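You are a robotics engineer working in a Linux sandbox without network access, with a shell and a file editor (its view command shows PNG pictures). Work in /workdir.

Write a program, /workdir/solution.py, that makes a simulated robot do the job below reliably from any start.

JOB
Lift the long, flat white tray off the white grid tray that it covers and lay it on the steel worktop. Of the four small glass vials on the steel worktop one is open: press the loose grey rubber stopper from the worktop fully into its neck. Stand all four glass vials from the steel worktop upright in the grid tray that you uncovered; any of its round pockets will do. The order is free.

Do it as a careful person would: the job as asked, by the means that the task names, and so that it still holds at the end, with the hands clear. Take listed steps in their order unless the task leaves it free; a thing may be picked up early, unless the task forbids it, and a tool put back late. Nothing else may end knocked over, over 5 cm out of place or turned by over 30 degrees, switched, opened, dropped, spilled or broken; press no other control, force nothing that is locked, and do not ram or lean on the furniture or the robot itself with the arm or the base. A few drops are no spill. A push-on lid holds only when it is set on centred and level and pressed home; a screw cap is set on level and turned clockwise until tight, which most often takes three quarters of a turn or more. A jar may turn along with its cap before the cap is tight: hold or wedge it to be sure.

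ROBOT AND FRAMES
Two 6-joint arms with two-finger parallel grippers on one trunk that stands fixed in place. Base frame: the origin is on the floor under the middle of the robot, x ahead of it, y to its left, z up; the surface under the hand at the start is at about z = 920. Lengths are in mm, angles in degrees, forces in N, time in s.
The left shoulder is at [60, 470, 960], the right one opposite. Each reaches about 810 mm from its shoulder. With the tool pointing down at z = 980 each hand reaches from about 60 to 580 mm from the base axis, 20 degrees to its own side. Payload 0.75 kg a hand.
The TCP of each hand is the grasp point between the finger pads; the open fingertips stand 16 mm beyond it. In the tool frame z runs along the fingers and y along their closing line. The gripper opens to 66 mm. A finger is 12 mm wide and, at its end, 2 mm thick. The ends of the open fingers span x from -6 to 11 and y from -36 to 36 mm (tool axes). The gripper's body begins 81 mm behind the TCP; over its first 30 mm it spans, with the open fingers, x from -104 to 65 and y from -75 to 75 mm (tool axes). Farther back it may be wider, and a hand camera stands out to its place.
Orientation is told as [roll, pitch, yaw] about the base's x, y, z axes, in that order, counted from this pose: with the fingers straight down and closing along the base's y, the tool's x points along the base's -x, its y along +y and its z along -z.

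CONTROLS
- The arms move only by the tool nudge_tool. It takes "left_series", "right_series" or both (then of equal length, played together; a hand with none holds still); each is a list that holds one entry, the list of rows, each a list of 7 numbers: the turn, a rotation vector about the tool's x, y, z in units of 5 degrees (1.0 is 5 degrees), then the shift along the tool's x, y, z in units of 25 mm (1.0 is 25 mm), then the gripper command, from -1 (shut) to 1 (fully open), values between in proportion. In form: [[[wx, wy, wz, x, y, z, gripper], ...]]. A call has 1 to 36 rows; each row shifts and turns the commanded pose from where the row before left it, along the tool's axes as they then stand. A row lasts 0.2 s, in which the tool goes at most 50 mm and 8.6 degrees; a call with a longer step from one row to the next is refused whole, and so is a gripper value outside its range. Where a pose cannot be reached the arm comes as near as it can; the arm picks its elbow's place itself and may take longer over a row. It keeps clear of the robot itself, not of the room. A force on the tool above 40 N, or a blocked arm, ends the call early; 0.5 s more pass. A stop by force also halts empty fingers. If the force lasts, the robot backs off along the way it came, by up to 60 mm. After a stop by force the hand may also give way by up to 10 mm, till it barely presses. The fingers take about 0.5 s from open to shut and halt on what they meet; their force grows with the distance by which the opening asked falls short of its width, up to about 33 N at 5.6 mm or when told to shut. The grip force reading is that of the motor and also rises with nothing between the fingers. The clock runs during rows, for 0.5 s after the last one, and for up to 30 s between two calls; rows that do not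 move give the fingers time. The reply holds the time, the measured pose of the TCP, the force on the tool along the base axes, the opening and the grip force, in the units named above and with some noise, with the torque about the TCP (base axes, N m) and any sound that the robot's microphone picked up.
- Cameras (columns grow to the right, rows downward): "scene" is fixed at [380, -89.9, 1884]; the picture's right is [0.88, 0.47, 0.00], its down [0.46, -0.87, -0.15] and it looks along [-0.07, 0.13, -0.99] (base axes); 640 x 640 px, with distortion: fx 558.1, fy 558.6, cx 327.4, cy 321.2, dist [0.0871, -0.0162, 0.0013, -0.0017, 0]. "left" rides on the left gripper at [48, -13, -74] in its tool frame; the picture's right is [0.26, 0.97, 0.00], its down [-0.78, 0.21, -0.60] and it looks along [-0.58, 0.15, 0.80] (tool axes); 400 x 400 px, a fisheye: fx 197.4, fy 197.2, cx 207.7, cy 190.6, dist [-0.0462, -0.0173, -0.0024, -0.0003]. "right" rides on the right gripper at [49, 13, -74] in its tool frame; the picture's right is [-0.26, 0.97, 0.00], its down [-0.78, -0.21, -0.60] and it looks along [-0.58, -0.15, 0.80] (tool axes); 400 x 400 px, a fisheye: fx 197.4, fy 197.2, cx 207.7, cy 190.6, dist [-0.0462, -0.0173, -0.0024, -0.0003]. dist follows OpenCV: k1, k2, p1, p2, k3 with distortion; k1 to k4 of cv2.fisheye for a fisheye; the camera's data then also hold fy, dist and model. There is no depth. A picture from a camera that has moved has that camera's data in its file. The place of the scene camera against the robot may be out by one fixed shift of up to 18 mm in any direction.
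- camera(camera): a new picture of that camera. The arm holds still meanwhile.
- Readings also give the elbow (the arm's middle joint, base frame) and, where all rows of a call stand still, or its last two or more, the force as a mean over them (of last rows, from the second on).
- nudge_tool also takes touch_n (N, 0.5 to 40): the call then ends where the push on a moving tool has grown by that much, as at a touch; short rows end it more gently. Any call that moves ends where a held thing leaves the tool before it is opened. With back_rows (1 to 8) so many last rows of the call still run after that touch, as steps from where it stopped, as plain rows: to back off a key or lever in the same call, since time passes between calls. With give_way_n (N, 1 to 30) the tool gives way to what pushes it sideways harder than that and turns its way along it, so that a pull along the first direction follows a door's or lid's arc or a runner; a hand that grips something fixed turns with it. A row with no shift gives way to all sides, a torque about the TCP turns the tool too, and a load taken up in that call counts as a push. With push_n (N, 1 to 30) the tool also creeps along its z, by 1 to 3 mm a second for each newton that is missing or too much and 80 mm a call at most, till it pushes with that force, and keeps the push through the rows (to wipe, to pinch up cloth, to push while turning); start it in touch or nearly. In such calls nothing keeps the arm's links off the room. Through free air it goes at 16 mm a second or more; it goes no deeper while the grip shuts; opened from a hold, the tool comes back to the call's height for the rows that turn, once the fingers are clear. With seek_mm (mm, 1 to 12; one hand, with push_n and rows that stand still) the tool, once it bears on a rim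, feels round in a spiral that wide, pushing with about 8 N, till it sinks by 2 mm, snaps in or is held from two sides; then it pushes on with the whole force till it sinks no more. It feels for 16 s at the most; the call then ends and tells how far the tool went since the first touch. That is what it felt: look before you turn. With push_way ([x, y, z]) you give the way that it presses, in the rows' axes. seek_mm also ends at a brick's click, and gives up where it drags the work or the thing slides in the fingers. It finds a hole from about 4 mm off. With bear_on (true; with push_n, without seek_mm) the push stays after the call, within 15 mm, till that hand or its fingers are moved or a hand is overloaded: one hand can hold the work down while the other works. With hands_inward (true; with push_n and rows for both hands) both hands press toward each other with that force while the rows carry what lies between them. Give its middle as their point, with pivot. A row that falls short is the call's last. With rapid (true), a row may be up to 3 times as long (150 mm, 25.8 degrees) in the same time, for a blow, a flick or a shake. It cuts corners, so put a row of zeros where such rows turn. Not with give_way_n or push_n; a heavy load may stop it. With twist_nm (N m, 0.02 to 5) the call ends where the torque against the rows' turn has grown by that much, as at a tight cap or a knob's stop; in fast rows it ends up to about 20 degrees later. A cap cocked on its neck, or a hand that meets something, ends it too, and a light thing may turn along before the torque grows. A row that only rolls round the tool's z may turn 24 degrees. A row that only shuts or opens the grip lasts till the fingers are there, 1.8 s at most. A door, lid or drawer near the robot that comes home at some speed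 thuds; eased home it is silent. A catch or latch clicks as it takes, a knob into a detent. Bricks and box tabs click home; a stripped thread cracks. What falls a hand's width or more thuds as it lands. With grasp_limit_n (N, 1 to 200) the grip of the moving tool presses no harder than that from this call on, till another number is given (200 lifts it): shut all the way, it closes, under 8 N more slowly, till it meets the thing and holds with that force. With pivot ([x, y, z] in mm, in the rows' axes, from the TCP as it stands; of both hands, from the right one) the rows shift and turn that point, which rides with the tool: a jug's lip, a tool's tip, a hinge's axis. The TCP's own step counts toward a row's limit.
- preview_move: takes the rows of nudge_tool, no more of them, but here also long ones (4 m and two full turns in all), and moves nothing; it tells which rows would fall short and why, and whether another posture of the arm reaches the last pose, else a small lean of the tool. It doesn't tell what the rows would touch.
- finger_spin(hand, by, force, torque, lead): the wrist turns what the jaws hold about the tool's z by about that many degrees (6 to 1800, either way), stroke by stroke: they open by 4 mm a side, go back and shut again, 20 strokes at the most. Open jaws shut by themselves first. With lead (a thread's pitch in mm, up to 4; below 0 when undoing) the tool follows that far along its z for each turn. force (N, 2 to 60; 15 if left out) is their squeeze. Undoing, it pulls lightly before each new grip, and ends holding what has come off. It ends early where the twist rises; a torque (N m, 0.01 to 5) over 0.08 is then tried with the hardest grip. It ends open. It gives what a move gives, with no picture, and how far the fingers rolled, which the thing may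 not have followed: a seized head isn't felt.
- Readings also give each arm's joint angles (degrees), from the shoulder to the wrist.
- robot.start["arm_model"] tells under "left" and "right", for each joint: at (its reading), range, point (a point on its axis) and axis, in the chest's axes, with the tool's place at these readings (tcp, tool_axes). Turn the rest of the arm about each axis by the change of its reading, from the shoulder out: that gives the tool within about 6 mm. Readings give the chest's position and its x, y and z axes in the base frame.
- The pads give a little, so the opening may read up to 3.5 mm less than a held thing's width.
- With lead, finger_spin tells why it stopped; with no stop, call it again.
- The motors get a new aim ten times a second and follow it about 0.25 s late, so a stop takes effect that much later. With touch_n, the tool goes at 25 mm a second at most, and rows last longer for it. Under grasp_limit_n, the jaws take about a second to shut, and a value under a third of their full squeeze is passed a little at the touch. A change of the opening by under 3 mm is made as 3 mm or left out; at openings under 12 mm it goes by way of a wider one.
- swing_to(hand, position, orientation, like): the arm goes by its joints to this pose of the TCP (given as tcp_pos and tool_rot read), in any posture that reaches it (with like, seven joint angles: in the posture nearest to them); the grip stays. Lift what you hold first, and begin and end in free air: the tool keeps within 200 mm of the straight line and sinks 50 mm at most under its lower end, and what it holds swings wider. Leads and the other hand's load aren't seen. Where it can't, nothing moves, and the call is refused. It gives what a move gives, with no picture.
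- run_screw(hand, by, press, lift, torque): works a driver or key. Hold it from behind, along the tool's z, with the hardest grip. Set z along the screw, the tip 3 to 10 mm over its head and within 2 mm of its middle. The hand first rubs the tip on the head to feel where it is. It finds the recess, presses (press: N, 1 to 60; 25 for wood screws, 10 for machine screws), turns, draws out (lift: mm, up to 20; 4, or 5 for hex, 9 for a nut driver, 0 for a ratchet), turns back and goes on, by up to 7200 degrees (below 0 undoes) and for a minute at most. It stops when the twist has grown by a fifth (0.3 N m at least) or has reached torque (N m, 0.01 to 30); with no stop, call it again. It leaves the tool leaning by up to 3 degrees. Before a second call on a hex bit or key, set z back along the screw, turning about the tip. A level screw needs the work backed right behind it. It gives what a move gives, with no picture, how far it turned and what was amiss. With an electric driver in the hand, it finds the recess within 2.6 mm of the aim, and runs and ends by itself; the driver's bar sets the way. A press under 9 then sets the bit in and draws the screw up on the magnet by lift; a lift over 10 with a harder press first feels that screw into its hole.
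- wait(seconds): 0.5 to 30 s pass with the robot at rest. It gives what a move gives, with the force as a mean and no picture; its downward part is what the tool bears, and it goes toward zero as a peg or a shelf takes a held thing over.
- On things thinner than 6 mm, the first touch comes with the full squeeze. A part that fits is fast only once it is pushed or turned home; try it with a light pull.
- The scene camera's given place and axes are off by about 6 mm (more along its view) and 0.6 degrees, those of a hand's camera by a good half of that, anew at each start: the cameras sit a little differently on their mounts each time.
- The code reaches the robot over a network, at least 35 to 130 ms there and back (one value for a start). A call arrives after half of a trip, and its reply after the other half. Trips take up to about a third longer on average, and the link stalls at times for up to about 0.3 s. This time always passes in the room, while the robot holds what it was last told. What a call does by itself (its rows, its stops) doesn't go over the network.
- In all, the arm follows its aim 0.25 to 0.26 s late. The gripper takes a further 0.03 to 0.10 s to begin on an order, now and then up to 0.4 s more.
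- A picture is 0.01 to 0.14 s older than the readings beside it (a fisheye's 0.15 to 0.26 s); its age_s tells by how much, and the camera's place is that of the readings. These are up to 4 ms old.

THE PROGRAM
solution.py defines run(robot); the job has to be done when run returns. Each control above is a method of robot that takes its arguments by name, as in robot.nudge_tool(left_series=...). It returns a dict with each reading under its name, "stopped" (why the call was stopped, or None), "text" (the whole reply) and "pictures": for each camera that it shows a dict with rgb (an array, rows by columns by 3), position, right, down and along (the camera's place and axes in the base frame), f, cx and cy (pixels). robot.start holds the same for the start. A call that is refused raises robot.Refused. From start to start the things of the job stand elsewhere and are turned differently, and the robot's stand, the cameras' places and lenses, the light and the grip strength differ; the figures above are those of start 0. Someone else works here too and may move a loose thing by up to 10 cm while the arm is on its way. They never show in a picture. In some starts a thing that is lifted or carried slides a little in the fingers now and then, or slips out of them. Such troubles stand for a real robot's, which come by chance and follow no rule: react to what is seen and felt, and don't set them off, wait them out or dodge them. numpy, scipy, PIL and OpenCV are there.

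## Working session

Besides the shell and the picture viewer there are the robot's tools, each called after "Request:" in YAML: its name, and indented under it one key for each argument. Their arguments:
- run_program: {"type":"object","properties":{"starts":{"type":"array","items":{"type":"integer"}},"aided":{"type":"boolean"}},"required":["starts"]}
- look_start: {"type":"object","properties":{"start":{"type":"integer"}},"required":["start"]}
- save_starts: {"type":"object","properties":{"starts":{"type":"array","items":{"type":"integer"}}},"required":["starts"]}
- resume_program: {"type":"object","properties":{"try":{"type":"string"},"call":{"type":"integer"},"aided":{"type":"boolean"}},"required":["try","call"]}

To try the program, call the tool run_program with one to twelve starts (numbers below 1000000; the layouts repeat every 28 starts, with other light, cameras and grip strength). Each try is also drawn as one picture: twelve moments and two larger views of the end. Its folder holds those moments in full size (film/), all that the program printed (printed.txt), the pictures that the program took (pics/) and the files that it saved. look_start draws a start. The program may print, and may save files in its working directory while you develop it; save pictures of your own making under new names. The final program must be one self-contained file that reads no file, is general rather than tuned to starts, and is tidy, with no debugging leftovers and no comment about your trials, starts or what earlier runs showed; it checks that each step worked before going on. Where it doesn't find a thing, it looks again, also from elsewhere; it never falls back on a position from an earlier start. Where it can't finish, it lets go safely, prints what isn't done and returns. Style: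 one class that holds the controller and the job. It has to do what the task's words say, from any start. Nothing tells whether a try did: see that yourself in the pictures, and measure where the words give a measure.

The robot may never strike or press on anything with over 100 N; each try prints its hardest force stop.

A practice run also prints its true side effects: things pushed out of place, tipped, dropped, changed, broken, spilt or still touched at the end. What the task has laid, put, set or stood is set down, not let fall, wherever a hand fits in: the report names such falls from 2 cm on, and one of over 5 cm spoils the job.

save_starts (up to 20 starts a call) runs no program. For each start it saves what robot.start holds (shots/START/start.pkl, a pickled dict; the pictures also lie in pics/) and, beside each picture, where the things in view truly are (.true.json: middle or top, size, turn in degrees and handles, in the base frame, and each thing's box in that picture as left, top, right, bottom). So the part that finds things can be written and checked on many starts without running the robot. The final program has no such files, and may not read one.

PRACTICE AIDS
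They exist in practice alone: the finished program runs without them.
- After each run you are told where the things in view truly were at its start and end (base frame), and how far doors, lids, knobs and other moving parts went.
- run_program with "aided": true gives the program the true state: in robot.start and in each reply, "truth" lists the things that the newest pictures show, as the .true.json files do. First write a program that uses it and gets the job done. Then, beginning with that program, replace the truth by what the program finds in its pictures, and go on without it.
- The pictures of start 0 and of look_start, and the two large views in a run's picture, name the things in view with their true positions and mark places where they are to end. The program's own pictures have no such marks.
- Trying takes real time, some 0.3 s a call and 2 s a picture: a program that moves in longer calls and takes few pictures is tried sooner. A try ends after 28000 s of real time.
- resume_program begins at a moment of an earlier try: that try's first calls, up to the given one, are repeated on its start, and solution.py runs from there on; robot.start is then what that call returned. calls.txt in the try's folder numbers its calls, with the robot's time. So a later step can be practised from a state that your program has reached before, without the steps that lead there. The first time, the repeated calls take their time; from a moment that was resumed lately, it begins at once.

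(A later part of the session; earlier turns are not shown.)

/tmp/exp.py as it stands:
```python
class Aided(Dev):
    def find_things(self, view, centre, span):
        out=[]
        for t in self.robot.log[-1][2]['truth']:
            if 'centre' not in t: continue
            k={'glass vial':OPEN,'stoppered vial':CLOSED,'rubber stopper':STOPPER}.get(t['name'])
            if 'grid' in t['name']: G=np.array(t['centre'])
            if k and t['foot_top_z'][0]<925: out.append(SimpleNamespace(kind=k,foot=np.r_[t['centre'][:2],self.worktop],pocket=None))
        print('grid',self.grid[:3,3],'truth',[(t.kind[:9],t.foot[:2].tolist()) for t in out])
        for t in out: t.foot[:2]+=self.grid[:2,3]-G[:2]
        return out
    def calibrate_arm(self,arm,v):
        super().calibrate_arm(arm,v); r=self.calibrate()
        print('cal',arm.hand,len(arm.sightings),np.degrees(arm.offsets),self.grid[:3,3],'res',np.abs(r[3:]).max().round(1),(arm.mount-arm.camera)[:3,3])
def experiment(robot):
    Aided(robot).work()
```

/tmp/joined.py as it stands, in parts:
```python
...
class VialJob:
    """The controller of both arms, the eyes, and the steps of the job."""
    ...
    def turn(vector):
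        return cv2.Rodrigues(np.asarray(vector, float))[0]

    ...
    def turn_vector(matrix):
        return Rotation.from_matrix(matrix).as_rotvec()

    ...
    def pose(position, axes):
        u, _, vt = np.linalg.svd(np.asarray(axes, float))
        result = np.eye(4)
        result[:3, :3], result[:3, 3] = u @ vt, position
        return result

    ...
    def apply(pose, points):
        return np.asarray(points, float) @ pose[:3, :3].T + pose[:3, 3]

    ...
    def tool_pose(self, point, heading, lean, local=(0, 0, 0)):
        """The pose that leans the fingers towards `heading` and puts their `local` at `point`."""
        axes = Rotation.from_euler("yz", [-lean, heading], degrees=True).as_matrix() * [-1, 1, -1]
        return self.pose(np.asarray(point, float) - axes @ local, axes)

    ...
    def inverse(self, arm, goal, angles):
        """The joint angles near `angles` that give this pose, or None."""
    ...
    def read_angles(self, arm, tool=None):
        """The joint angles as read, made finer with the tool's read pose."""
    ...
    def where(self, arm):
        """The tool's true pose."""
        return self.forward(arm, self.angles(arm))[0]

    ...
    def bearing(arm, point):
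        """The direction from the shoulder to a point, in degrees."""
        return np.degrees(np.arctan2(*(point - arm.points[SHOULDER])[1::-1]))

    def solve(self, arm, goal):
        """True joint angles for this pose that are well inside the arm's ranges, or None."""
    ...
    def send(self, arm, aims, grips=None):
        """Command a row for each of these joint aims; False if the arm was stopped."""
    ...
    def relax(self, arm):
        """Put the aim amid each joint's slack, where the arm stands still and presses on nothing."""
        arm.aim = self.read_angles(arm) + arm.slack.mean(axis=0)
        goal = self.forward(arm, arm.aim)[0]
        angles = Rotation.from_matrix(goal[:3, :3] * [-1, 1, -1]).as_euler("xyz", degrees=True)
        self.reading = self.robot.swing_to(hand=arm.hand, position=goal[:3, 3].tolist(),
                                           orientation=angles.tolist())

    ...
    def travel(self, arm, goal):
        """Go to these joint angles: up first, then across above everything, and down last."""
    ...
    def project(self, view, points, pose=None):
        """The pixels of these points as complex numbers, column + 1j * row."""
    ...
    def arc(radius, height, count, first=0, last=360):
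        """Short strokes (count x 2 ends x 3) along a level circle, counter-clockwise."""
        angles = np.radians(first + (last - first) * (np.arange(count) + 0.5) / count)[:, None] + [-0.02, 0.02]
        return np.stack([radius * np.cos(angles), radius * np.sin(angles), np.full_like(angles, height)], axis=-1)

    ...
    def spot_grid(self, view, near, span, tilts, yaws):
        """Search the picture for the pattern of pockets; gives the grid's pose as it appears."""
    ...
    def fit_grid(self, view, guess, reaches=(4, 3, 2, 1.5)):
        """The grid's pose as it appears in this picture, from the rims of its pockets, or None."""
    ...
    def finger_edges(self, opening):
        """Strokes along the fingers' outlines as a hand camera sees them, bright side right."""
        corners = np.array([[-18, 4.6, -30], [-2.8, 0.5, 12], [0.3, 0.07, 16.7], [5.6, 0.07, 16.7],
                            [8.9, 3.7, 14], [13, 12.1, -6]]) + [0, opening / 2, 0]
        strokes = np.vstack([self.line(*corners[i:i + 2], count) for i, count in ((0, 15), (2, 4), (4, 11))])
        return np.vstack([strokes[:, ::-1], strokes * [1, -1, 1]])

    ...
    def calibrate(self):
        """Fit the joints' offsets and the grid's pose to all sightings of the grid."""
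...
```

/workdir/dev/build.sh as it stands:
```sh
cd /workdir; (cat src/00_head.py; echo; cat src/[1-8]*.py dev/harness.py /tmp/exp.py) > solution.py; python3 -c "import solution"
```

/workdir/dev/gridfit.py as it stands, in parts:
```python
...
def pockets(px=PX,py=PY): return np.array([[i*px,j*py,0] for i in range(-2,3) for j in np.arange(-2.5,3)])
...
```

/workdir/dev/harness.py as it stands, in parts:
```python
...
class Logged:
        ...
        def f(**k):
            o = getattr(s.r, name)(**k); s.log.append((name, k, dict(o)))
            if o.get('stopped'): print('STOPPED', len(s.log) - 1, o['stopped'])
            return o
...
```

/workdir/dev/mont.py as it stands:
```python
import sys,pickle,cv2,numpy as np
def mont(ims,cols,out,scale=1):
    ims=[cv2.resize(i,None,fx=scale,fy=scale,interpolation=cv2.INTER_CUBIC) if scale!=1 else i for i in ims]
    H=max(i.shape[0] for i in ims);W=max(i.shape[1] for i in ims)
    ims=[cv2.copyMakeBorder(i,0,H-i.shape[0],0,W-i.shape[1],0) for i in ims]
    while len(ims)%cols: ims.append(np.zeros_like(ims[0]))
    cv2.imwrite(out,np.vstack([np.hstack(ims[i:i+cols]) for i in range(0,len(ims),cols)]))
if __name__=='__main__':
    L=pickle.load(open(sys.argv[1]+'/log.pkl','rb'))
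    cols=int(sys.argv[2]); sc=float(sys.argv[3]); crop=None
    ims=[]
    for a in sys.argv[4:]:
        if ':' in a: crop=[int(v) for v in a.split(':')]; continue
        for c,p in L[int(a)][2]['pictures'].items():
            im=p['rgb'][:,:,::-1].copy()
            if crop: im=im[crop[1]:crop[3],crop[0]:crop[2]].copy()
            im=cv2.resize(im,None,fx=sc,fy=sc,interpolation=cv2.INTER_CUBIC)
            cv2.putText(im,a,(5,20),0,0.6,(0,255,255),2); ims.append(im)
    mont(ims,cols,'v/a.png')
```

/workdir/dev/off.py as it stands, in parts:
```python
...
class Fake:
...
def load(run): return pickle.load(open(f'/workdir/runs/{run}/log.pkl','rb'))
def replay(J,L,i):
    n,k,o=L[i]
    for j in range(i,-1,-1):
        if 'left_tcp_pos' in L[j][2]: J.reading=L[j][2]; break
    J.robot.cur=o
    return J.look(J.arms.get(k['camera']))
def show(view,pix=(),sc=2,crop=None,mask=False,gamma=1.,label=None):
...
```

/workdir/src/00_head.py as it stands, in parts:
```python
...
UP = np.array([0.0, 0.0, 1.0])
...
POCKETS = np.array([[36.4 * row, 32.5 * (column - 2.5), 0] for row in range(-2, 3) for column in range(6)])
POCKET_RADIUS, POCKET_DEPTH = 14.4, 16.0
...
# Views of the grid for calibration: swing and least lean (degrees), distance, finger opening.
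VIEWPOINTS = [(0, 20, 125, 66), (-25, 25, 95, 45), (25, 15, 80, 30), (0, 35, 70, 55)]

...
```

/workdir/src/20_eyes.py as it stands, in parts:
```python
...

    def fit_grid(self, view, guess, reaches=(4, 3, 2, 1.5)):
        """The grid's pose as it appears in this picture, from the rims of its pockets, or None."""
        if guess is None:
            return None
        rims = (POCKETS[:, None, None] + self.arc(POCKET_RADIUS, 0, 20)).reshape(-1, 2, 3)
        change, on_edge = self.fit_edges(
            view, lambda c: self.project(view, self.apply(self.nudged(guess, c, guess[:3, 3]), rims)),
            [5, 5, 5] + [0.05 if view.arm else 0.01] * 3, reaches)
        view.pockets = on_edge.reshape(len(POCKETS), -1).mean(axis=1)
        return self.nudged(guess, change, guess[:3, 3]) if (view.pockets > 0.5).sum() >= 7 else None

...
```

```bash
cd /workdir && wc -l src/* && cat > /tmp/a.py <<'E'
exec(open('/workdir/dev/off.py').read())
L=load('010_start3'); J=VialJob(Fake(L[0][2])); ims=[]
for i,(n,k,o) in enumerate(L):
    if n!='camera': continue
    S=o['state']; J.grid=S['grid']; J.scene_correction=S['scene']
    for h,a in J.arms.items():
        for kk,vv in S['arms'][h].items(): setattr(a,kk,vv)
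    v=replay(J,L,i)
    if v.arm is None: ims.append(show(v,[],0.75)); continue
    g0=J.spot_grid(v,J.grid,(70,70),np.arange(-6,7,3),np.arange(-8,9,2)); g=J.fit_grid(v,g0)
    print(i,g0[:3,3],np.degrees(J.turn_vector(g0[:3,:3])),v.pockets.round(1)[[0,1,2,3,4,5,24,25,26,27,28,29]])
    rims=(POCKETS[:,None,None]+J.arc(POCKET_RADIUS,0,20)).reshape(-1,2,3)[:,0]
    ims.append(show(v,[J.project(v,J.apply(g0 if g is None else g,rims))],1.2))
mont(ims[1:],3,'/workdir/v/a.png')
E
python3 /tmp/a.py
```

```text
   51 src/00_head.py
  295 src/10_motion.py
  219 src/20_eyes.py
   93 src/30_things.py
  116 src/40_plan.py
  177 src/50_job.py
  951 total
8 [ 436.89   44.49  947.49] [ 0.08 -6.   -1.51] [ 1.   1.   1.   1.   0.8  0.6  1.   1.   1.   1.   1.   1. ]
10 [ 418.99   42.9   947.93] [ 0.    0.   -1.77] [ 1.   1.   1.   1.   1.   0.3  0.8  0.4  0.8  0.9  0.9  0.9]
12 [ 418.34   43.71  948.05] [ 0.    0.   -0.86] [ 1.   1.   0.8  0.4  0.6  0.4  0.   0.4  0.7  0.4  0.2  0.8]
14 [349.93 -22.77 944.46] [-0.08 -3.    3.14] [ 0.  0.  0.  0.  0.  0.  0.  0.  0.  0.  0.  0.]
```

View /workdir/v/a.png

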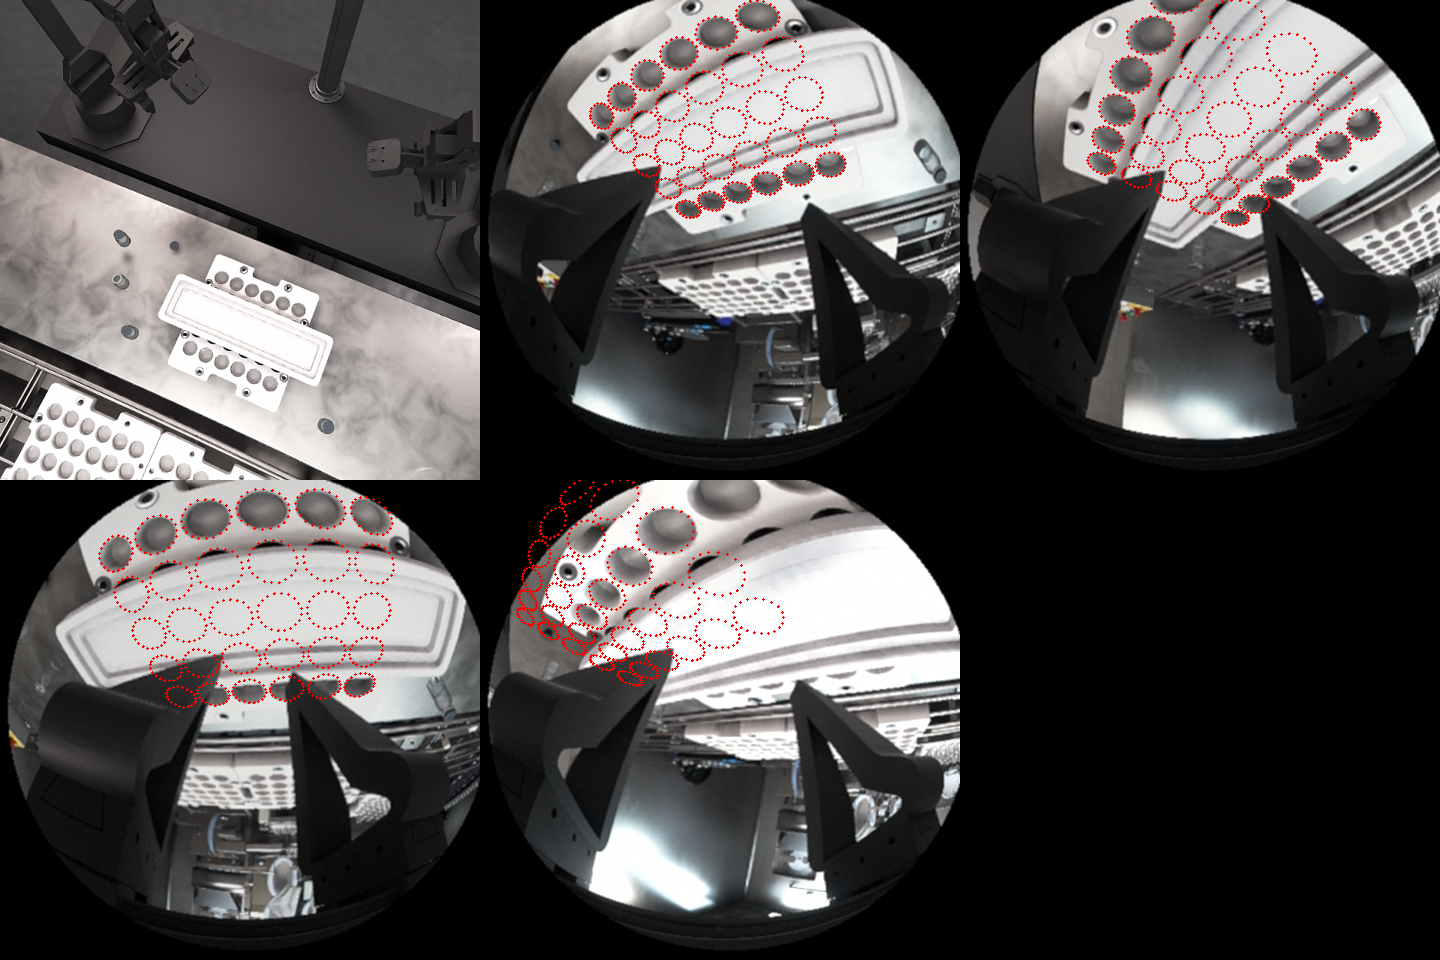

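```bash
cd /workdir && python3 - <<'E'
p='/workdir/src/00_head.py'; s=open(p).read()
s=s.replace('[(0, 20, 125, 66), (-25, 25, 95, 45), (25, 15, 80, 30), (0, 35, 70, 55)]','[(0, 20, 135, 66), (-30, 20, 110, 50), (25, 15, 125, 36), (-15, 10, 100, 58), (10, 35, 150, 44)]')
open(p,'w').write(s)
p='/workdir/src/20_eyes.py'; s=open(p).read()
s=s.replace('reaches=(4, 3, 2, 1.5))','reaches=(6, 4, 3, 2, 1.5))')
open(p,'w').write(s)
E
sh dev/build.sh
```

```text
(no output)
```

Request:
run_program:
  starts: [3]
  aided: true

```text
start 3: the program crashed; ended at 177 s after 74 calls; force stops 0; side effects: none; picture: runs/011_start3/film.png
truly, at the start (base frame, mm): flat white tray middle [430.0, 50.0, 957.0], turned -90.0 degrees; steel worktop top [426.0, 197.0, 920.0], turned -90.0 degrees; glass vial middle [440.0, -212.0, 944.0], turned 170.0 degrees; side grid tray middle [430.0, 50.0, 934.0], turned -90.0 degrees; stoppered vial middle [530.0, 250.0, 944.0], turned -90.0 degrees; stoppered vial middle [520.0, -150.0, 944.0], turned -90.0 degrees; stoppered vial middle [360.0, -250.0, 944.0], turned -90.0 degrees; rubber stopper middle [360.0, -250.0, 966.0], turned -90.0 degrees; rubber stopper middle [330.0, -150.0, 925.0], turned -90.0 degrees; rubber stopper middle [520.0, -150.0, 966.0], turned -90.0 degrees; rubber stopper middle [530.0, 250.0, 966.0], turned -90.0 degrees
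truly, at the end (base frame, mm): flat white tray middle [355.0, 470.0, 929.0], turned -90.0 degrees; steel worktop top [426.0, 197.0, 920.0], turned -90.0 degrees; glass vial middle [440.0, -212.0, 944.0], turned 170.0 degrees; side grid tray middle [430.0, 50.0, 934.0], turned -90.0 degrees; stoppered vial middle [530.0, 250.0, 944.0], turned -90.0 degrees; stoppered vial middle [520.0, -150.0, 944.0], turned -90.0 degrees; stoppered vial middle [360.0, -250.0, 944.0], turned -90.0 degrees; rubber stopper middle [360.0, -250.0, 966.0], turned -90.0 degrees; rubber stopper middle [520.0, -150.0, 966.0], turned -90.0 degrees; rubber stopper middle [330.0, -150.0, 925.0], turned -90.0 degrees; central grid tray middle [766.0, -126.0, 934.0], turned -90.0 degrees; steel dish middle [330.0, -610.0, 929.0], turned -90.0 degrees; rubber stopper middle [530.0, 250.0, 966.0], turned -90.0 degrees; left grid tray middle [766.0, 96.0, 934.0], turned -90.0 degrees
truly, parts that move: lane stop peg slides from 0 (shut) to 25 (open) mm: 0 at the start, 0 to 0 on the way, 0 at the end
grid [ 441.71   62.03  948.  ] truth [('open vial', [440.0, -212.0]), ('stoppered', [530.0, 250.0]), ('stoppered', [520.0, -150.0]), ('stoppered', [360.0, -250.0]), ('stopper', [330.0, -150.0])]
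cal left 5 [-0.   -0.11  0.12  2.55  1.79  2.27] [ 418.8    43.95  948.24] res 1.2 [ 0.93 -1.89  1.47]
tray [ 419.86   44.41  947.95] 0.5182419176230725
width 10.5
width 10.5
above -0.9274244133529237 10.2
cal left 11 [-0.    0.09 -0.08  2.55  1.79  1.85] [ 419.57   43.16  947.79] res 3.7 [ 0.84 -1.9   1.41]
cal right 5 [-0.81 -1.3   0.98  3.15 -1.05  1.27] [ 432.99   55.21  947.33] res 6.2 [-4.42 -1.07  8.68]
grid [ 432.99   55.21  947.33] truth [('open vial', [440.0, -212.0]), ('stoppered', [530.0, 250.0]), ('stoppered', [520.0, -150.0]), ('stoppered', [360.0, -250.0]), ('stopper', [330.0, -150.0])]
measured open vial [ 441.34 -210.39  919.33] 0.5925616279447832
measured open vial [ 440.29 -209.94  919.33] 0.5780126668310079
Traceback (most recent call last):
  File "solution.py", line 982, in run
    try: experiment(r)
         ~~~~~~~~~~^^^
  File "solution.py", line 999, in experiment
    Aided(robot).work()
    ~~~~~~~~~~~~~~~~~^^
  File "solution.py", line 951, in work
    self.stow(vial, self.plan_stowing(vial))
    ~~~~~~~~~^^^^^^^^^^^^^^^^^^^^^^^^^^^^^^^
  File "solution.py", line 916, in stow
    self.take(arm, vial, plan.grasp)
    ~~~~~~~~~^^^^^^^^^^^^^^^^^^^^^^^
  File "solution.py", line 910, in take
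    above = self.set_down(arm, FINGERTIPS, self.apply(grasp, FINGERTIPS) + thing.foot - planned)
  File "solution.py", line 895, in set_down
    self.line_up(arm, local, target, tolerance)
    ~~~~~~~~~~~~^^^^^^^^^^^^^^^^^^^^^^^^^^^^^^^
  File "solution.py", line 320, in line_up
    raise Setback("the hand could not be lined up")
RuntimeError: the hand could not be lined up
```

```bash
cd /workdir && cat >> dev/off.py <<'E'
def set_state(J,S):
    J.grid,J.tray,J.things,J.scene_correction=S['grid'],S['tray'],S['things'],S['scene']
    for h,a in J.arms.items():
        for kk,vv in S['arms'][h].items(): setattr(a,kk,vv)
def views(run,by=None):
    L=load(run); J=VialJob(Fake(L[0][2]))
    for i,(n,k,o) in enumerate(L):
        if n=='camera' and (by is None or o['by'][-1] in by):
            set_state(J,o['state']); yield i,J,replay(J,L,i),o
def commands(L,J,hand):
    a=J.arms[hand]; cmd=None
    for i,(n,k,o) in enumerate(L):
        if 'left_tcp_pos' in o: J.reading=o
        if n=='swing_to' and k['hand']==hand:
            cmd=J.pose(k['position'],Rotation.from_euler('xyz',k['orientation'],degrees=True).as_matrix()*[-1,1,-1])
        elif n=='nudge_tool' and hand+'_series' in k:
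            for r in k[hand+'_series'][0]: cmd=cmd@J.pose(np.array(r[3:6])*25,J.turn(np.radians(r[:3])*5))
        else: continue
        q=J.read_angles(a); yield i,k,o,np.degrees(q),np.degrees(J.inverse(a,cmd,q))
E
cat > /tmp/a.py <<'E'
exec(open('/workdir/dev/off.py').read())
L=load('011_start3'); J=VialJob(Fake(L[0][2]))
for i,k,o,q,c in commands(L,J,'right'):
    if i>58: print(i,len(k.get('right_series',[[]])[0]),o['right_tcp_pos'],q[:5],c[:5]-q[:5])
S=[o['state'] for n,k,o in L if 'state' in o][-1]; set_state(J,S)
r=J.calibrate()[0:].reshape(-1,6); print(r*[.6,.6,.6,.3,.3,.3]); print(np.degrees(J.arms['right'].slack))
print(pickle.load(open('/tmp/mounts.pkl','rb'))[1][6:8])
ims=[]
for i,J,v,o in views('011_start3',['calibrate_arm']):
    if v.arm.hand=='right':
        ims.append(show(v,[J.project(v,J.finger_edges(v.opening),S['arms']['right']['mount'])[:,0]],1.2,label=i))
mont(ims,3,'/workdir/v/a.png')
E
python3 /tmp/a.py
```

```text
60 22 [136.8, -233.9, 1123.8] [ 74.58 -19.5   97.87  -3.28 102.13] [ 0.   -0.15 -0.7   0.14 -0.03]
62 24 [446.4, -209.9, 1026.0] [35.22 16.04 75.51 -2.96 81.09] [ 0.12 -1.03 -0.56 -0.15  0.47]
64 12 [445.5, -213.2, 992.6] [35.07 19.38 76.65 -3.25 81.42] [ 0.04 -1.21 -0.62  0.14 -0.17]
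66 9 [445.1, -210.9, 993.5] [35.24 19.34 76.54 -3.03 81.26] [ 0.04 -1.17 -0.51 -0.08  0.03]
67 9 [445.5, -211.0, 994.7] [35.25 19.3  76.37 -3.13 81.37] [-0.06 -1.13 -0.34  0.02 -0.08]
68 9 [446.7, -211.5, 996.1] [35.06 19.35 76.03 -3.02 81.56] [ 0.07 -1.18 -0.   -0.09 -0.13]
69 9 [444.3, -211.2, 993.0] [35.32 19.32 76.65 -3.15 81.37] [-0.1  -1.15 -0.63  0.03  0.41]
70 9 [445.4, -212.5, 993.2] [35.06 19.35 76.56 -3.04 81.42] [ 0.04 -1.19 -0.53 -0.07  0.16]
71 9 [446.7, -211.6, 995.3] [35.09 19.27 76.3  -3.12 81.26] [ 0.1  -1.11 -0.27  0.    0.18]
72 9 [444.6, -211.5, 995.0] [35.31 19.29 76.32 -3.24 81.72] [-0.01 -1.12 -0.29  0.13  0.05]
73 9 [446.2, -212.5, 994.6] [35.04 19.31 76.37 -3.12 81.44] [ 0.19 -1.14 -0.35  0.01  0.17]
74 9 [445.4, -211.7, 994.0] [35.18 19.35 76.43 -3.13 81.45] [ 0.21 -1.18 -0.4   0.01  0.22]
[[-0.57  0.39 -0.16  0.01  0.13  0.01]
 [-0.16 -0.03  0.42  0.05 -0.13  0.07]
 [ 0.17  0.4   0.06 -0.16  0.27 -0.02]
 [-0.96  0.02  0.19 -0.11 -0.17  0.03]
 [ 0.05  1.33  0.14  0.57 -0.06 -0.15]
 [ 0.28 -0.98 -0.14  0.07 -0.06  0.01]
 [-0.32 -0.04 -0.34 -0.07  0.02  0.04]
 [ 0.32 -0.51  0.16 -0.04 -0.09  0.04]
 [ 0.38 -0.03 -0.66 -0.17  0.02 -0.03]
 [-0.02  0.07  2.31 -0.14 -0.15 -0.01]
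 [-0.19  0.05 -0.61  0.04 -0.03 -0.01]
 [-1.02 -0.15 -2.64 -0.17  0.08  0.02]
 [ 0.54  3.71 -0.52  0.18 -0.23 -0.02]
 [ 2.32 -2.94  0.01 -0.49  0.07  0.13]
 [ 0.31  2.3  -0.04  0.06 -0.08 -0.09]
 [ 0.77 -1.71  0.29 -0.45  0.12 -0.02]]
[[-0.19 -2.26 -0.97 -0.21 -0.26 -0.34]
 [ 0.25 -0.16 -0.07  0.29  0.5   0.26]]
[[ 0.53 -2.94  1.8  -0.29  0.   -0.09]
 [-1.65  0.53  0.92 -0.27 -0.32 -0.47]]
```

View /workdir/v/a.png

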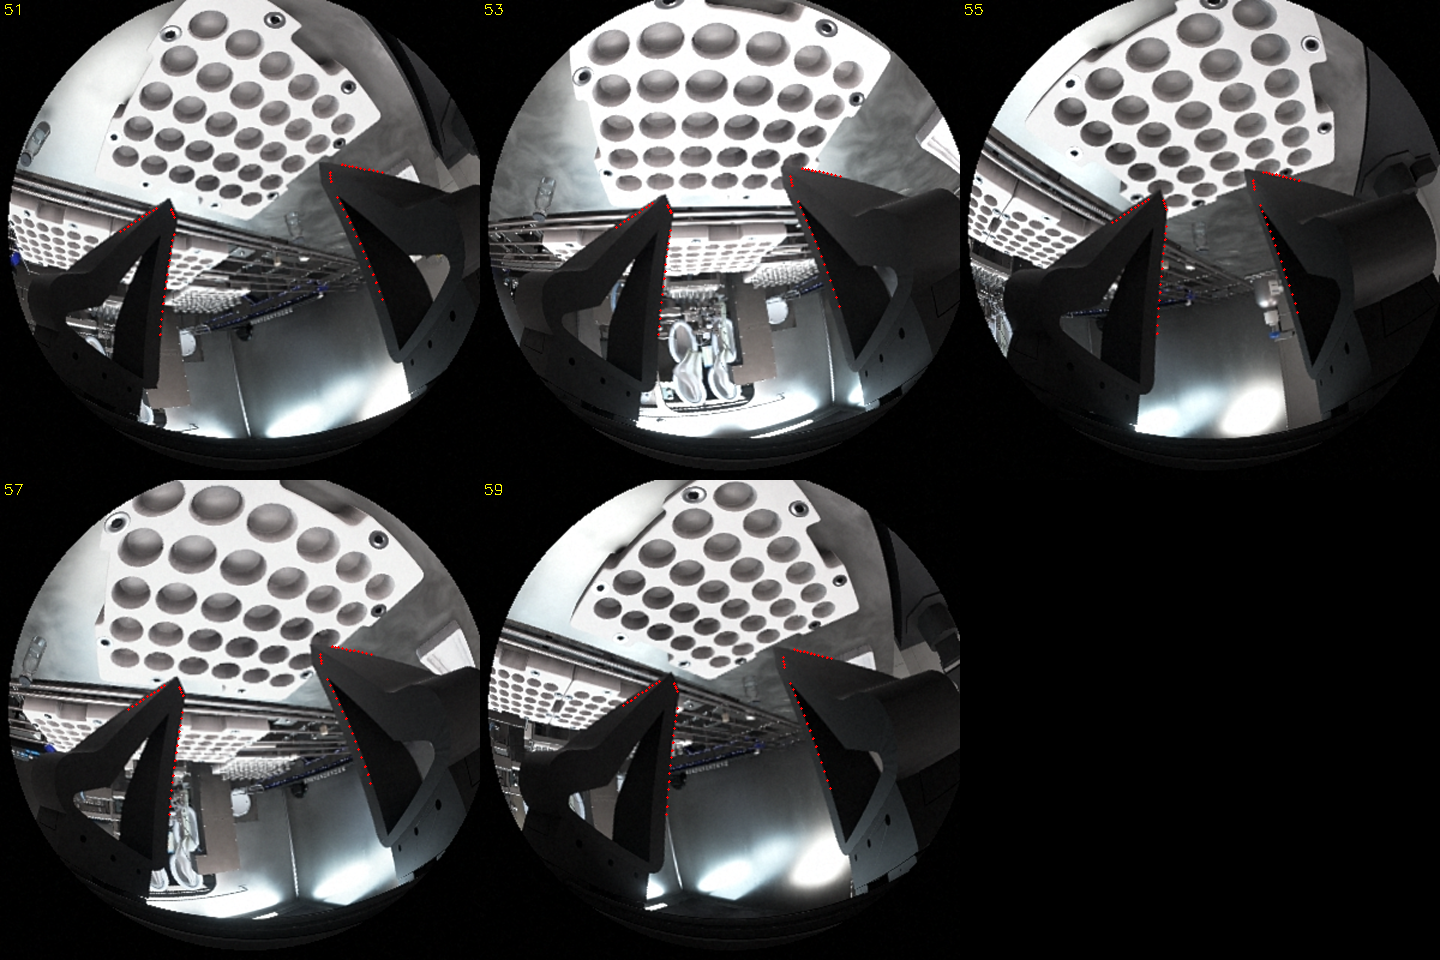

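```bash
cd /workdir && tail -n 28 runs/007_start3/solution.py; head -c 5000 runs/007_start3/printed.txt
```

```text
def run(robot):
    x=X(robot); h='right'; A=Arm(robot.start,h); rec=[]
    st=dict(p=x.pose(h)[0],R=x.pose(h)[1])
    def path(qs,tag):
        rows=[]
        for q in qs:
            p,R=A.fk(q); rows+=x.rows(st['p'],st['R'],p,R,1.,25); st.update(p=p,R=R)
        o=x.call('nudge_tool',right_series=[rows])
        qm=A.ik(*x.pose(h),rq(o,h)); rec.append((tag,np.degrees(qs[-1]),np.degrees(qm),np.degrees(rq(o,h)),st['p'],x.pose(h)[0],o['time_s'],o[h+'_wrist_force'],o[h+'_wrist_torque']))
    try:
        for k,(P,th) in enumerate([([400,-30,1030],25),([330,-150,1010],0)]):
            q0=A.ik(np.array(P,float),lean(radial(h,P),th),rq(x.last,h))
            path([q0,q0],'go')
            for j in range(5):
                amp=[0.1,0.3,0.3,0.3,0.3][j]
                for s in [1,2,3,4,5,4,3,2,1,0,-1,-2,-3,-4,-5,-4,-3,-2,-1,0]:
                    q=q0.copy(); q[j]+=np.radians(amp*s); path([q],f'tri{k}{j}')
            rng=np.random.default_rng(k)
            for mode in range(3):
              for t in range(6):
                q=q0+np.radians(rng.uniform(-1,1,6)*[1,2.5,2.5,1,2.5,1]); path([q,q],'off')
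                a=np.radians([0.,1.6,-1.2,0,0.8,0])
                if mode==0: seq=[q0]*3
                if mode==1: seq=[q0+a*(1-i/12)*(-1)**i for i in range(12)]+[q0]
                if mode==2: seq=[q0+a*(1-(i//2)/8)*(-1)**(i//2) for i in range(16)]+[q0]
                path(seq,f'dith{k}{mode}')
    finally:
        pickle.dump(rec,open('rec.pkl','wb'))
```

```bash
cd /workdir && python3 - <<'E'
import pickle,numpy as np
np.set_printoptions(precision=2,suppress=True,linewidth=220,sign=' ')
R=pickle.load(open('runs/007_start3/rec.pkl','rb'))
for k in (0,1):
  for j in (0,1,2,3,4):
    S=[r for r in R if r[0]==f'tri{k}{j}']; c=np.array([r[1][j] for r in S]); m=np.array([r[2][j] for r in S]); c0=c[9]
    if k==0 and j in(0,1): print('cmd ',c-c0)
    print(k,j,m-c0)
S=[r for r in R if r[0]=='tri10']; print(np.array([r[2]-S[0][2] for r in S]).T)
S=[r for r in R if r[0]=='tri14']; print(np.array([r[2]-S[0][2] for r in S]).T)
E
```

```text
cmd  [ 0.1  0.2  0.3  0.4  0.5  0.4  0.3  0.2  0.1  0.  -0.1 -0.2 -0.3 -0.4 -0.5 -0.4 -0.3 -0.2 -0.1  0. ]
0 0 [-0.21 -0.01  0.09  0.18  0.35  0.44  0.44  0.42  0.33  0.19  0.17  0.14 -0.07 -0.22 -0.23 -0.23 -0.24 -0.24 -0.19 -0.06]
cmd  [ 0.3  0.6  0.9  1.2  1.5  1.2  0.9  0.6  0.3  0.  -0.3 -0.6 -0.9 -1.2 -1.5 -1.2 -0.9 -0.6 -0.3  0. ]
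0 1 [ 0.18  0.18  0.44  0.81  1.24  1.32  1.36  1.32  1.3   1.25  1.24  1.27  1.13  0.84  0.51  0.46  0.45  0.49  0.43  0.44]
0 2 [-0.02  0.53  0.64  0.9   0.87  0.91  0.86  0.82  0.81  0.01  0.01 -0.55 -1.18 -1.49 -1.4  -1.36 -1.46 -1.29 -0.8  -0.37]
0 3 [-0.01  0.15  0.33  0.49  1.36  1.19  0.89  0.73  0.56 -0.08 -0.08 -0.55 -0.88 -1.04 -1.22 -1.34 -1.34 -1.17 -0.54 -0.42]
0 4 [ 0.24  0.33  0.99  0.93  1.05  1.27  1.44  0.78  0.82  0.32 -0.02 -0.4  -0.49 -1.07 -1.04 -1.14 -1.25 -0.9  -0.7   0.13]
1 0 [ 0.13  0.13  0.16  0.28  0.31  0.3   0.3   0.3   0.24  0.08  0.06 -0.04 -0.04 -0.24 -0.41 -0.41 -0.41 -0.41 -0.32 -0.17]
1 1 [ 1.25  1.25  1.28  1.26  1.29  1.28  1.32  1.31  1.32  1.26  1.22  1.22  1.04  0.33  0.18  0.09  0.11  0.13  0.11  0.14]
1 2 [-0.24 -0.2   0.18  0.78  1.15  1.17  1.13  0.86  0.72  0.16 -0.2  -0.32 -0.73 -1.02 -1.28 -1.48 -1.44 -1.14 -0.95 -0.57]
1 3 [ 0.2   0.6   0.7   1.21  1.21  1.21  1.21  0.8   0.4   0.1  -0.   -0.3  -0.7  -1.11 -1.11 -1.11 -1.11 -0.6  -0.6   0.  ]
1 4 [ 0.15  0.22  0.55  0.66  1.13  1.24  0.84  0.72  0.09  0.1   0.1  -0.54 -0.53 -0.96 -1.49 -1.37 -1.3  -0.79 -0.67 -0.61]
[[ 0.    0.    0.03  0.15  0.18  0.17  0.17  0.17  0.1  -0.05 -0.07 -0.17 -0.17 -0.37 -0.54 -0.54 -0.54 -0.54 -0.45 -0.3 ]
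 [ 0.   -0.03 -0.01 -0.06 -0.09 -0.1  -0.1  -0.16 -0.16 -0.16 -0.23 -0.29 -0.29 -0.27 -0.32 -0.33 -0.33 -0.33 -0.34 -0.46]
 [ 0.    0.04  0.01  0.04  0.09  0.08  0.05  0.1   0.06  0.04  0.1   0.18  0.15  0.06  0.09  0.06  0.05  0.03  0.02  0.16]
 [ 0.    0.    0.    0.   -0.   -0.   -0.   -0.   -0.   -0.   -0.01 -0.   -0.   -0.   -0.   -0.   -0.   -0.   -0.   -0.  ]
 [ 0.   -0.01 -0.    0.01 -0.    0.11  0.15  0.26  0.3   0.32  0.23  0.21  0.24  0.41  0.33  0.36  0.38  0.4   0.42  0.3 ]
 [ 0.    0.    0.03  0.05 -0.02 -0.03 -0.03 -0.13 -0.09 -0.25 -0.27 -0.17 -0.17 -0.17 -0.24 -0.24 -0.24 -0.24 -0.15 -0.1 ]]
[[ 0.    0.02  0.01 -0.02  0.06 -0.03 -0.    0.03  0.05  0.06  0.06  0.03  0.03  0.02  0.01  0.01  0.    0.04  0.04 -0.01]
 [ 0.   -0.03 -0.05 -0.08 -0.04 -0.15 -0.08 -0.08 -0.11 -0.09 -0.09 -0.03 -0.   -0.03 -0.03  0.01 -0.01 -0.07 -0.   -0.01]
 [ 0.    0.07  0.15  0.17  0.16  0.25  0.2   0.22  0.27  0.25  0.25  0.12  0.08  0.14  0.07  0.1   0.16  0.22  0.12  0.17]
 [ 0.    0.1   0.    0.1  -0.1   0.1   0.   -0.1   0.    0.    0.    0.1   0.1  -0.    0.1   0.19  0.19 -0.   -0.    0.2 ]
 [ 0.    0.07  0.4   0.51  0.98  1.09  0.68  0.57 -0.06 -0.05 -0.05 -0.69 -0.68 -1.11 -1.64 -1.52 -1.45 -0.95 -0.82 -0.76]
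 [ 0.    0.11  0.01 -0.03  0.06 -0.04 -0.    0.04  0.05  0.06  0.06  0.02  0.02  0.02 -0.    0.08  0.08  0.04  0.04  0.07]]
```

```bash
cd /workdir && cp /tmp/exp.py /tmp/exp_job.py && cat > /tmp/exp.py <<'E'
def experiment(robot):
    J=VialJob(robot); a=J.arms['right']; J.relax(a)
    for P,lean in (([440,-212,1000],0),([430,-31,1030],25)):
        P=np.array(P,float); b=J.bearing(a,P); J.travel(a,J.solve(a,J.tool_pose(P,b,lean)))
        R=J.turn(np.radians(b)*UP); base=a.aim.copy()
        def series(tag,f,n):
            p0=J.where(a)[:3,3]; out=[]
            for i in range(n): f(i); out.append((J.where(a)[:3,3]-p0)@R)
            print(tag); print(np.array(out).T.round(1))
        series('zero',lambda i:J.send(a,[base]*8),6)
        def w(i): J.reading=robot.wait(seconds=2)
        series('wait',w,4)
        for j,amp in ((0,0.6),(4,1.2),(2,1.2),(1,2.5)):
            e=np.eye(6)[j]*np.radians(amp)
            series('cycle joint %d'%j,lambda i:J.send(a,[base+e*s for s in (.5,1,1,1,.5,0,-.25,-.5,-.6,-.6,-.6)]+[base]*0),8)
            J.send(a,[base]*2)
        e=np.eye(6)[0]*np.radians(0.1)
        series('inside slack',lambda i:J.send(a,[base+e*(-1)**i]*2),8)
E
sh dev/build.sh
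```

```text
(no output)
```

Request:
run_program:
  starts: [3]
  aided: true

```text
start 3: the program ran to its end; ended at 262 s after 111 calls; force stops 0; side effects: none; picture: runs/012_start3/film.png
truly, at the start (base frame, mm): flat white tray middle [430.0, 50.0, 957.0], turned -90.0 degrees; steel worktop top [426.0, 197.0, 920.0], turned -90.0 degrees; glass vial middle [440.0, -212.0, 944.0], turned 170.0 degrees; side grid tray middle [430.0, 50.0, 934.0], turned -90.0 degrees; stoppered vial middle [530.0, 250.0, 944.0], turned -90.0 degrees; stoppered vial middle [520.0, -150.0, 944.0], turned -90.0 degrees; stoppered vial middle [360.0, -250.0, 944.0], turned -90.0 degrees; rubber stopper middle [360.0, -250.0, 966.0], turned -90.0 degrees; rubber stopper middle [330.0, -150.0, 925.0], turned -90.0 degrees; rubber stopper middle [520.0, -150.0, 966.0], turned -90.0 degrees; rubber stopper middle [530.0, 250.0, 966.0], turned -90.0 degrees
truly, at the end (base frame, mm): flat white tray middle [430.0, 50.0, 957.0], turned -90.0 degrees; steel worktop top [426.0, 197.0, 920.0], turned -90.0 degrees; glass vial middle [440.0, -212.0, 944.0], turned 170.0 degrees; side grid tray middle [430.0, 50.0, 934.0], turned -90.0 degrees; stoppered vial middle [530.0, 250.0, 944.0], turned -90.0 degrees; stoppered vial middle [520.0, -150.0, 944.0], turned -90.0 degrees; stoppered vial middle [360.0, -250.0, 944.0], turned -90.0 degrees; rubber stopper middle [520.0, -150.0, 966.0], turned -90.0 degrees; rubber stopper middle [330.0, -150.0, 925.0], turned -90.0 degrees; rubber stopper middle [360.0, -250.0, 966.0], turned -90.0 degrees; rubber stopper middle [530.0, 250.0, 966.0], turned -90.0 degrees; central grid tray middle [766.0,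 -126.0, 934.0], turned -90.0 degrees; left grid tray middle [766.0, 96.0, 934.0], turned -90.0 degrees
truly, parts that move: infeed switch turns from 0 (shut) to 60 (open) degrees: 0 at the start, 0 to 0 on the way, 0 at the end; main switch turns from 0 (shut) to 60 (open) degrees: 60 at the start, 60 to 60 on the way, 60 at the end
zero
[[-0.4 -1.  -1.3 -1.5 -1.7 -1.8]
 [ 0.1 -0.   0.   0.2  0.4  0.4]
 [-0.4 -0.7 -0.8 -0.9 -0.7 -0.7]]
wait
[[-0.2 -0.2 -0.3 -0.4]
 [ 0.1  0.2  0.1  0.1]
 [ 0.   0.   0.1  0.1]]
cycle joint 0
[[ 0.3  0.7  0.9  1.1  0.   0.3  0.7  1. ]
 [-2.  -1.5 -1.8 -2.2 -2.4 -0.9 -1.5 -1.4]
 [ 0.7  0.6  0.  -0.1  0.1  0.1  0.1  0.3]]
cycle joint 4
[[ 1.6  1.4  2.7  2.9  1.9  0.5  1.1  1.9]
 [ 0.5  0.6  0.4  0.4  0.3  0.4  0.4  0.3]
 [ 0.4  0.4  0.3 -0.8 -0.7  0.3  0.4  0.2]]
cycle joint 2
[[-1.1  0.1 -1.3  0.6 -0.5  0.8 -0.6 -0.2]
 [ 0.2  0.   0.2  0.5  0.2  0.2  0.4  0.3]
 [ 0.7  3.2  0.4  3.7  2.1  3.8  2.1  2.3]]
cycle joint 1
[[-0.5 -1.4 -1.3 -1.  -0.8 -1.7 -1.5 -0.7]
 [-0.  -0.3 -0.9  0.6 -0.8 -0.4 -1.8 -0.9]
 [-0.9 -1.7 -1.5 -2.  -2.3 -3.8 -2.4 -1.4]]
inside slack
[[-0.1 -0.4 -0.6 -0.5 -0.3 -0.3 -0.3 -0.3]
 [-0.  -0.2  0.5  0.5  0.4  0.4  0.4  0.4]
 [-0.1  0.   0.   0.1  0.1 -0.  -0.1 -0.1]]
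zero
[[ 0.1  0.1  0.3  0.3  0.3  0.4]
 [-0.3 -0.8 -0.9 -1.1 -1.2 -1.2]
 [ 0.3  0.3  0.5  0.7  0.7  0.8]]
wait
[[ 0.   0.1  0.1  0.1]
 [-0.  -0.1 -0.1 -0.2]
 [ 0.2  0.2  0.2  0.2]]
cycle joint 0
[[ 0.  -1.1 -0.1 -0.7 -1.5 -0.9 -0.9 -0.4]
 [-2.1 -1.  -1.6 -2.4 -1.5 -1.6 -0.9 -2.5]
 [-0.4 -3.1 -1.9 -4.9 -4.1 -3.5 -3.  -2.8]]
cycle joint 4
[[ 1.6  1.7  2.8  1.7  2.2  1.4  1.7  1.8]
 [ 1.7  1.3  1.5  1.3  1.2  1.1  2.   2. ]
 [ 0.6  2.3  4.2  1.9  2.2  1.3  1.4 -0.8]]
cycle joint 2
[[ 1.1  0.6  1.1  0.8  0.8  1.9  1.1  1.3]
 [-0.4 -0.5  0.  -0.3 -0.1 -0.9 -1.  -0.8]
 [ 3.5  6.3  7.   7.5  5.2  6.8  5.5  7.9]]
cycle joint 1
[[ 0.1 -0.1  0.8  1.6  1.   1.4  1.1  1.4]
 [ 0.5  0.1  0.6  0.9  0.8  0.9  0.7  1.1]
 [-2.8 -2.3 -5.1 -2.1 -4.  -2.8 -3.2 -6.2]]
inside slack
[[ 0.1  0.1 -0.1 -0.6 -0.7 -0.8 -1.7 -1.8]
 [ 0.2  0.2  0.2  0.1  0.1 -0.3 -0.1 -0.5]
 [-0.1 -0.  -0.4 -2.  -2.1 -2.1 -4.3 -4.3]]
```

```bash
cd /workdir && head -n 22 runs/012_start3/printed.txt
```

```text
zero
[[-0.4 -1.  -1.3 -1.5 -1.7 -1.8]
 [ 0.1 -0.   0.   0.2  0.4  0.4]
 [-0.4 -0.7 -0.8 -0.9 -0.7 -0.7]]
wait
[[-0.2 -0.2 -0.3 -0.4]
 [ 0.1  0.2  0.1  0.1]
 [ 0.   0.   0.1  0.1]]
cycle joint 0
[[ 0.3  0.7  0.9  1.1  0.   0.3  0.7  1. ]
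 [-2.  -1.5 -1.8 -2.2 -2.4 -0.9 -1.5 -1.4]
 [ 0.7  0.6  0.  -0.1  0.1  0.1  0.1  0.3]]
cycle joint 4
[[ 1.6  1.4  2.7  2.9  1.9  0.5  1.1  1.9]
 [ 0.5  0.6  0.4  0.4  0.3  0.4  0.4  0.3]
 [ 0.4  0.4  0.3 -0.8 -0.7  0.3  0.4  0.2]]
cycle joint 2
[[-1.1  0.1 -1.3  0.6 -0.5  0.8 -0.6 -0.2]
 [ 0.2  0.   0.2  0.5  0.2  0.2  0.4  0.3]
 [ 0.7  3.2  0.4  3.7  2.1  3.8  2.1  2.3]]
cycle joint 1
[[-0.5 -1.4 -1.3 -1.  -0.8 -1.7 -1.5 -0.7]
```

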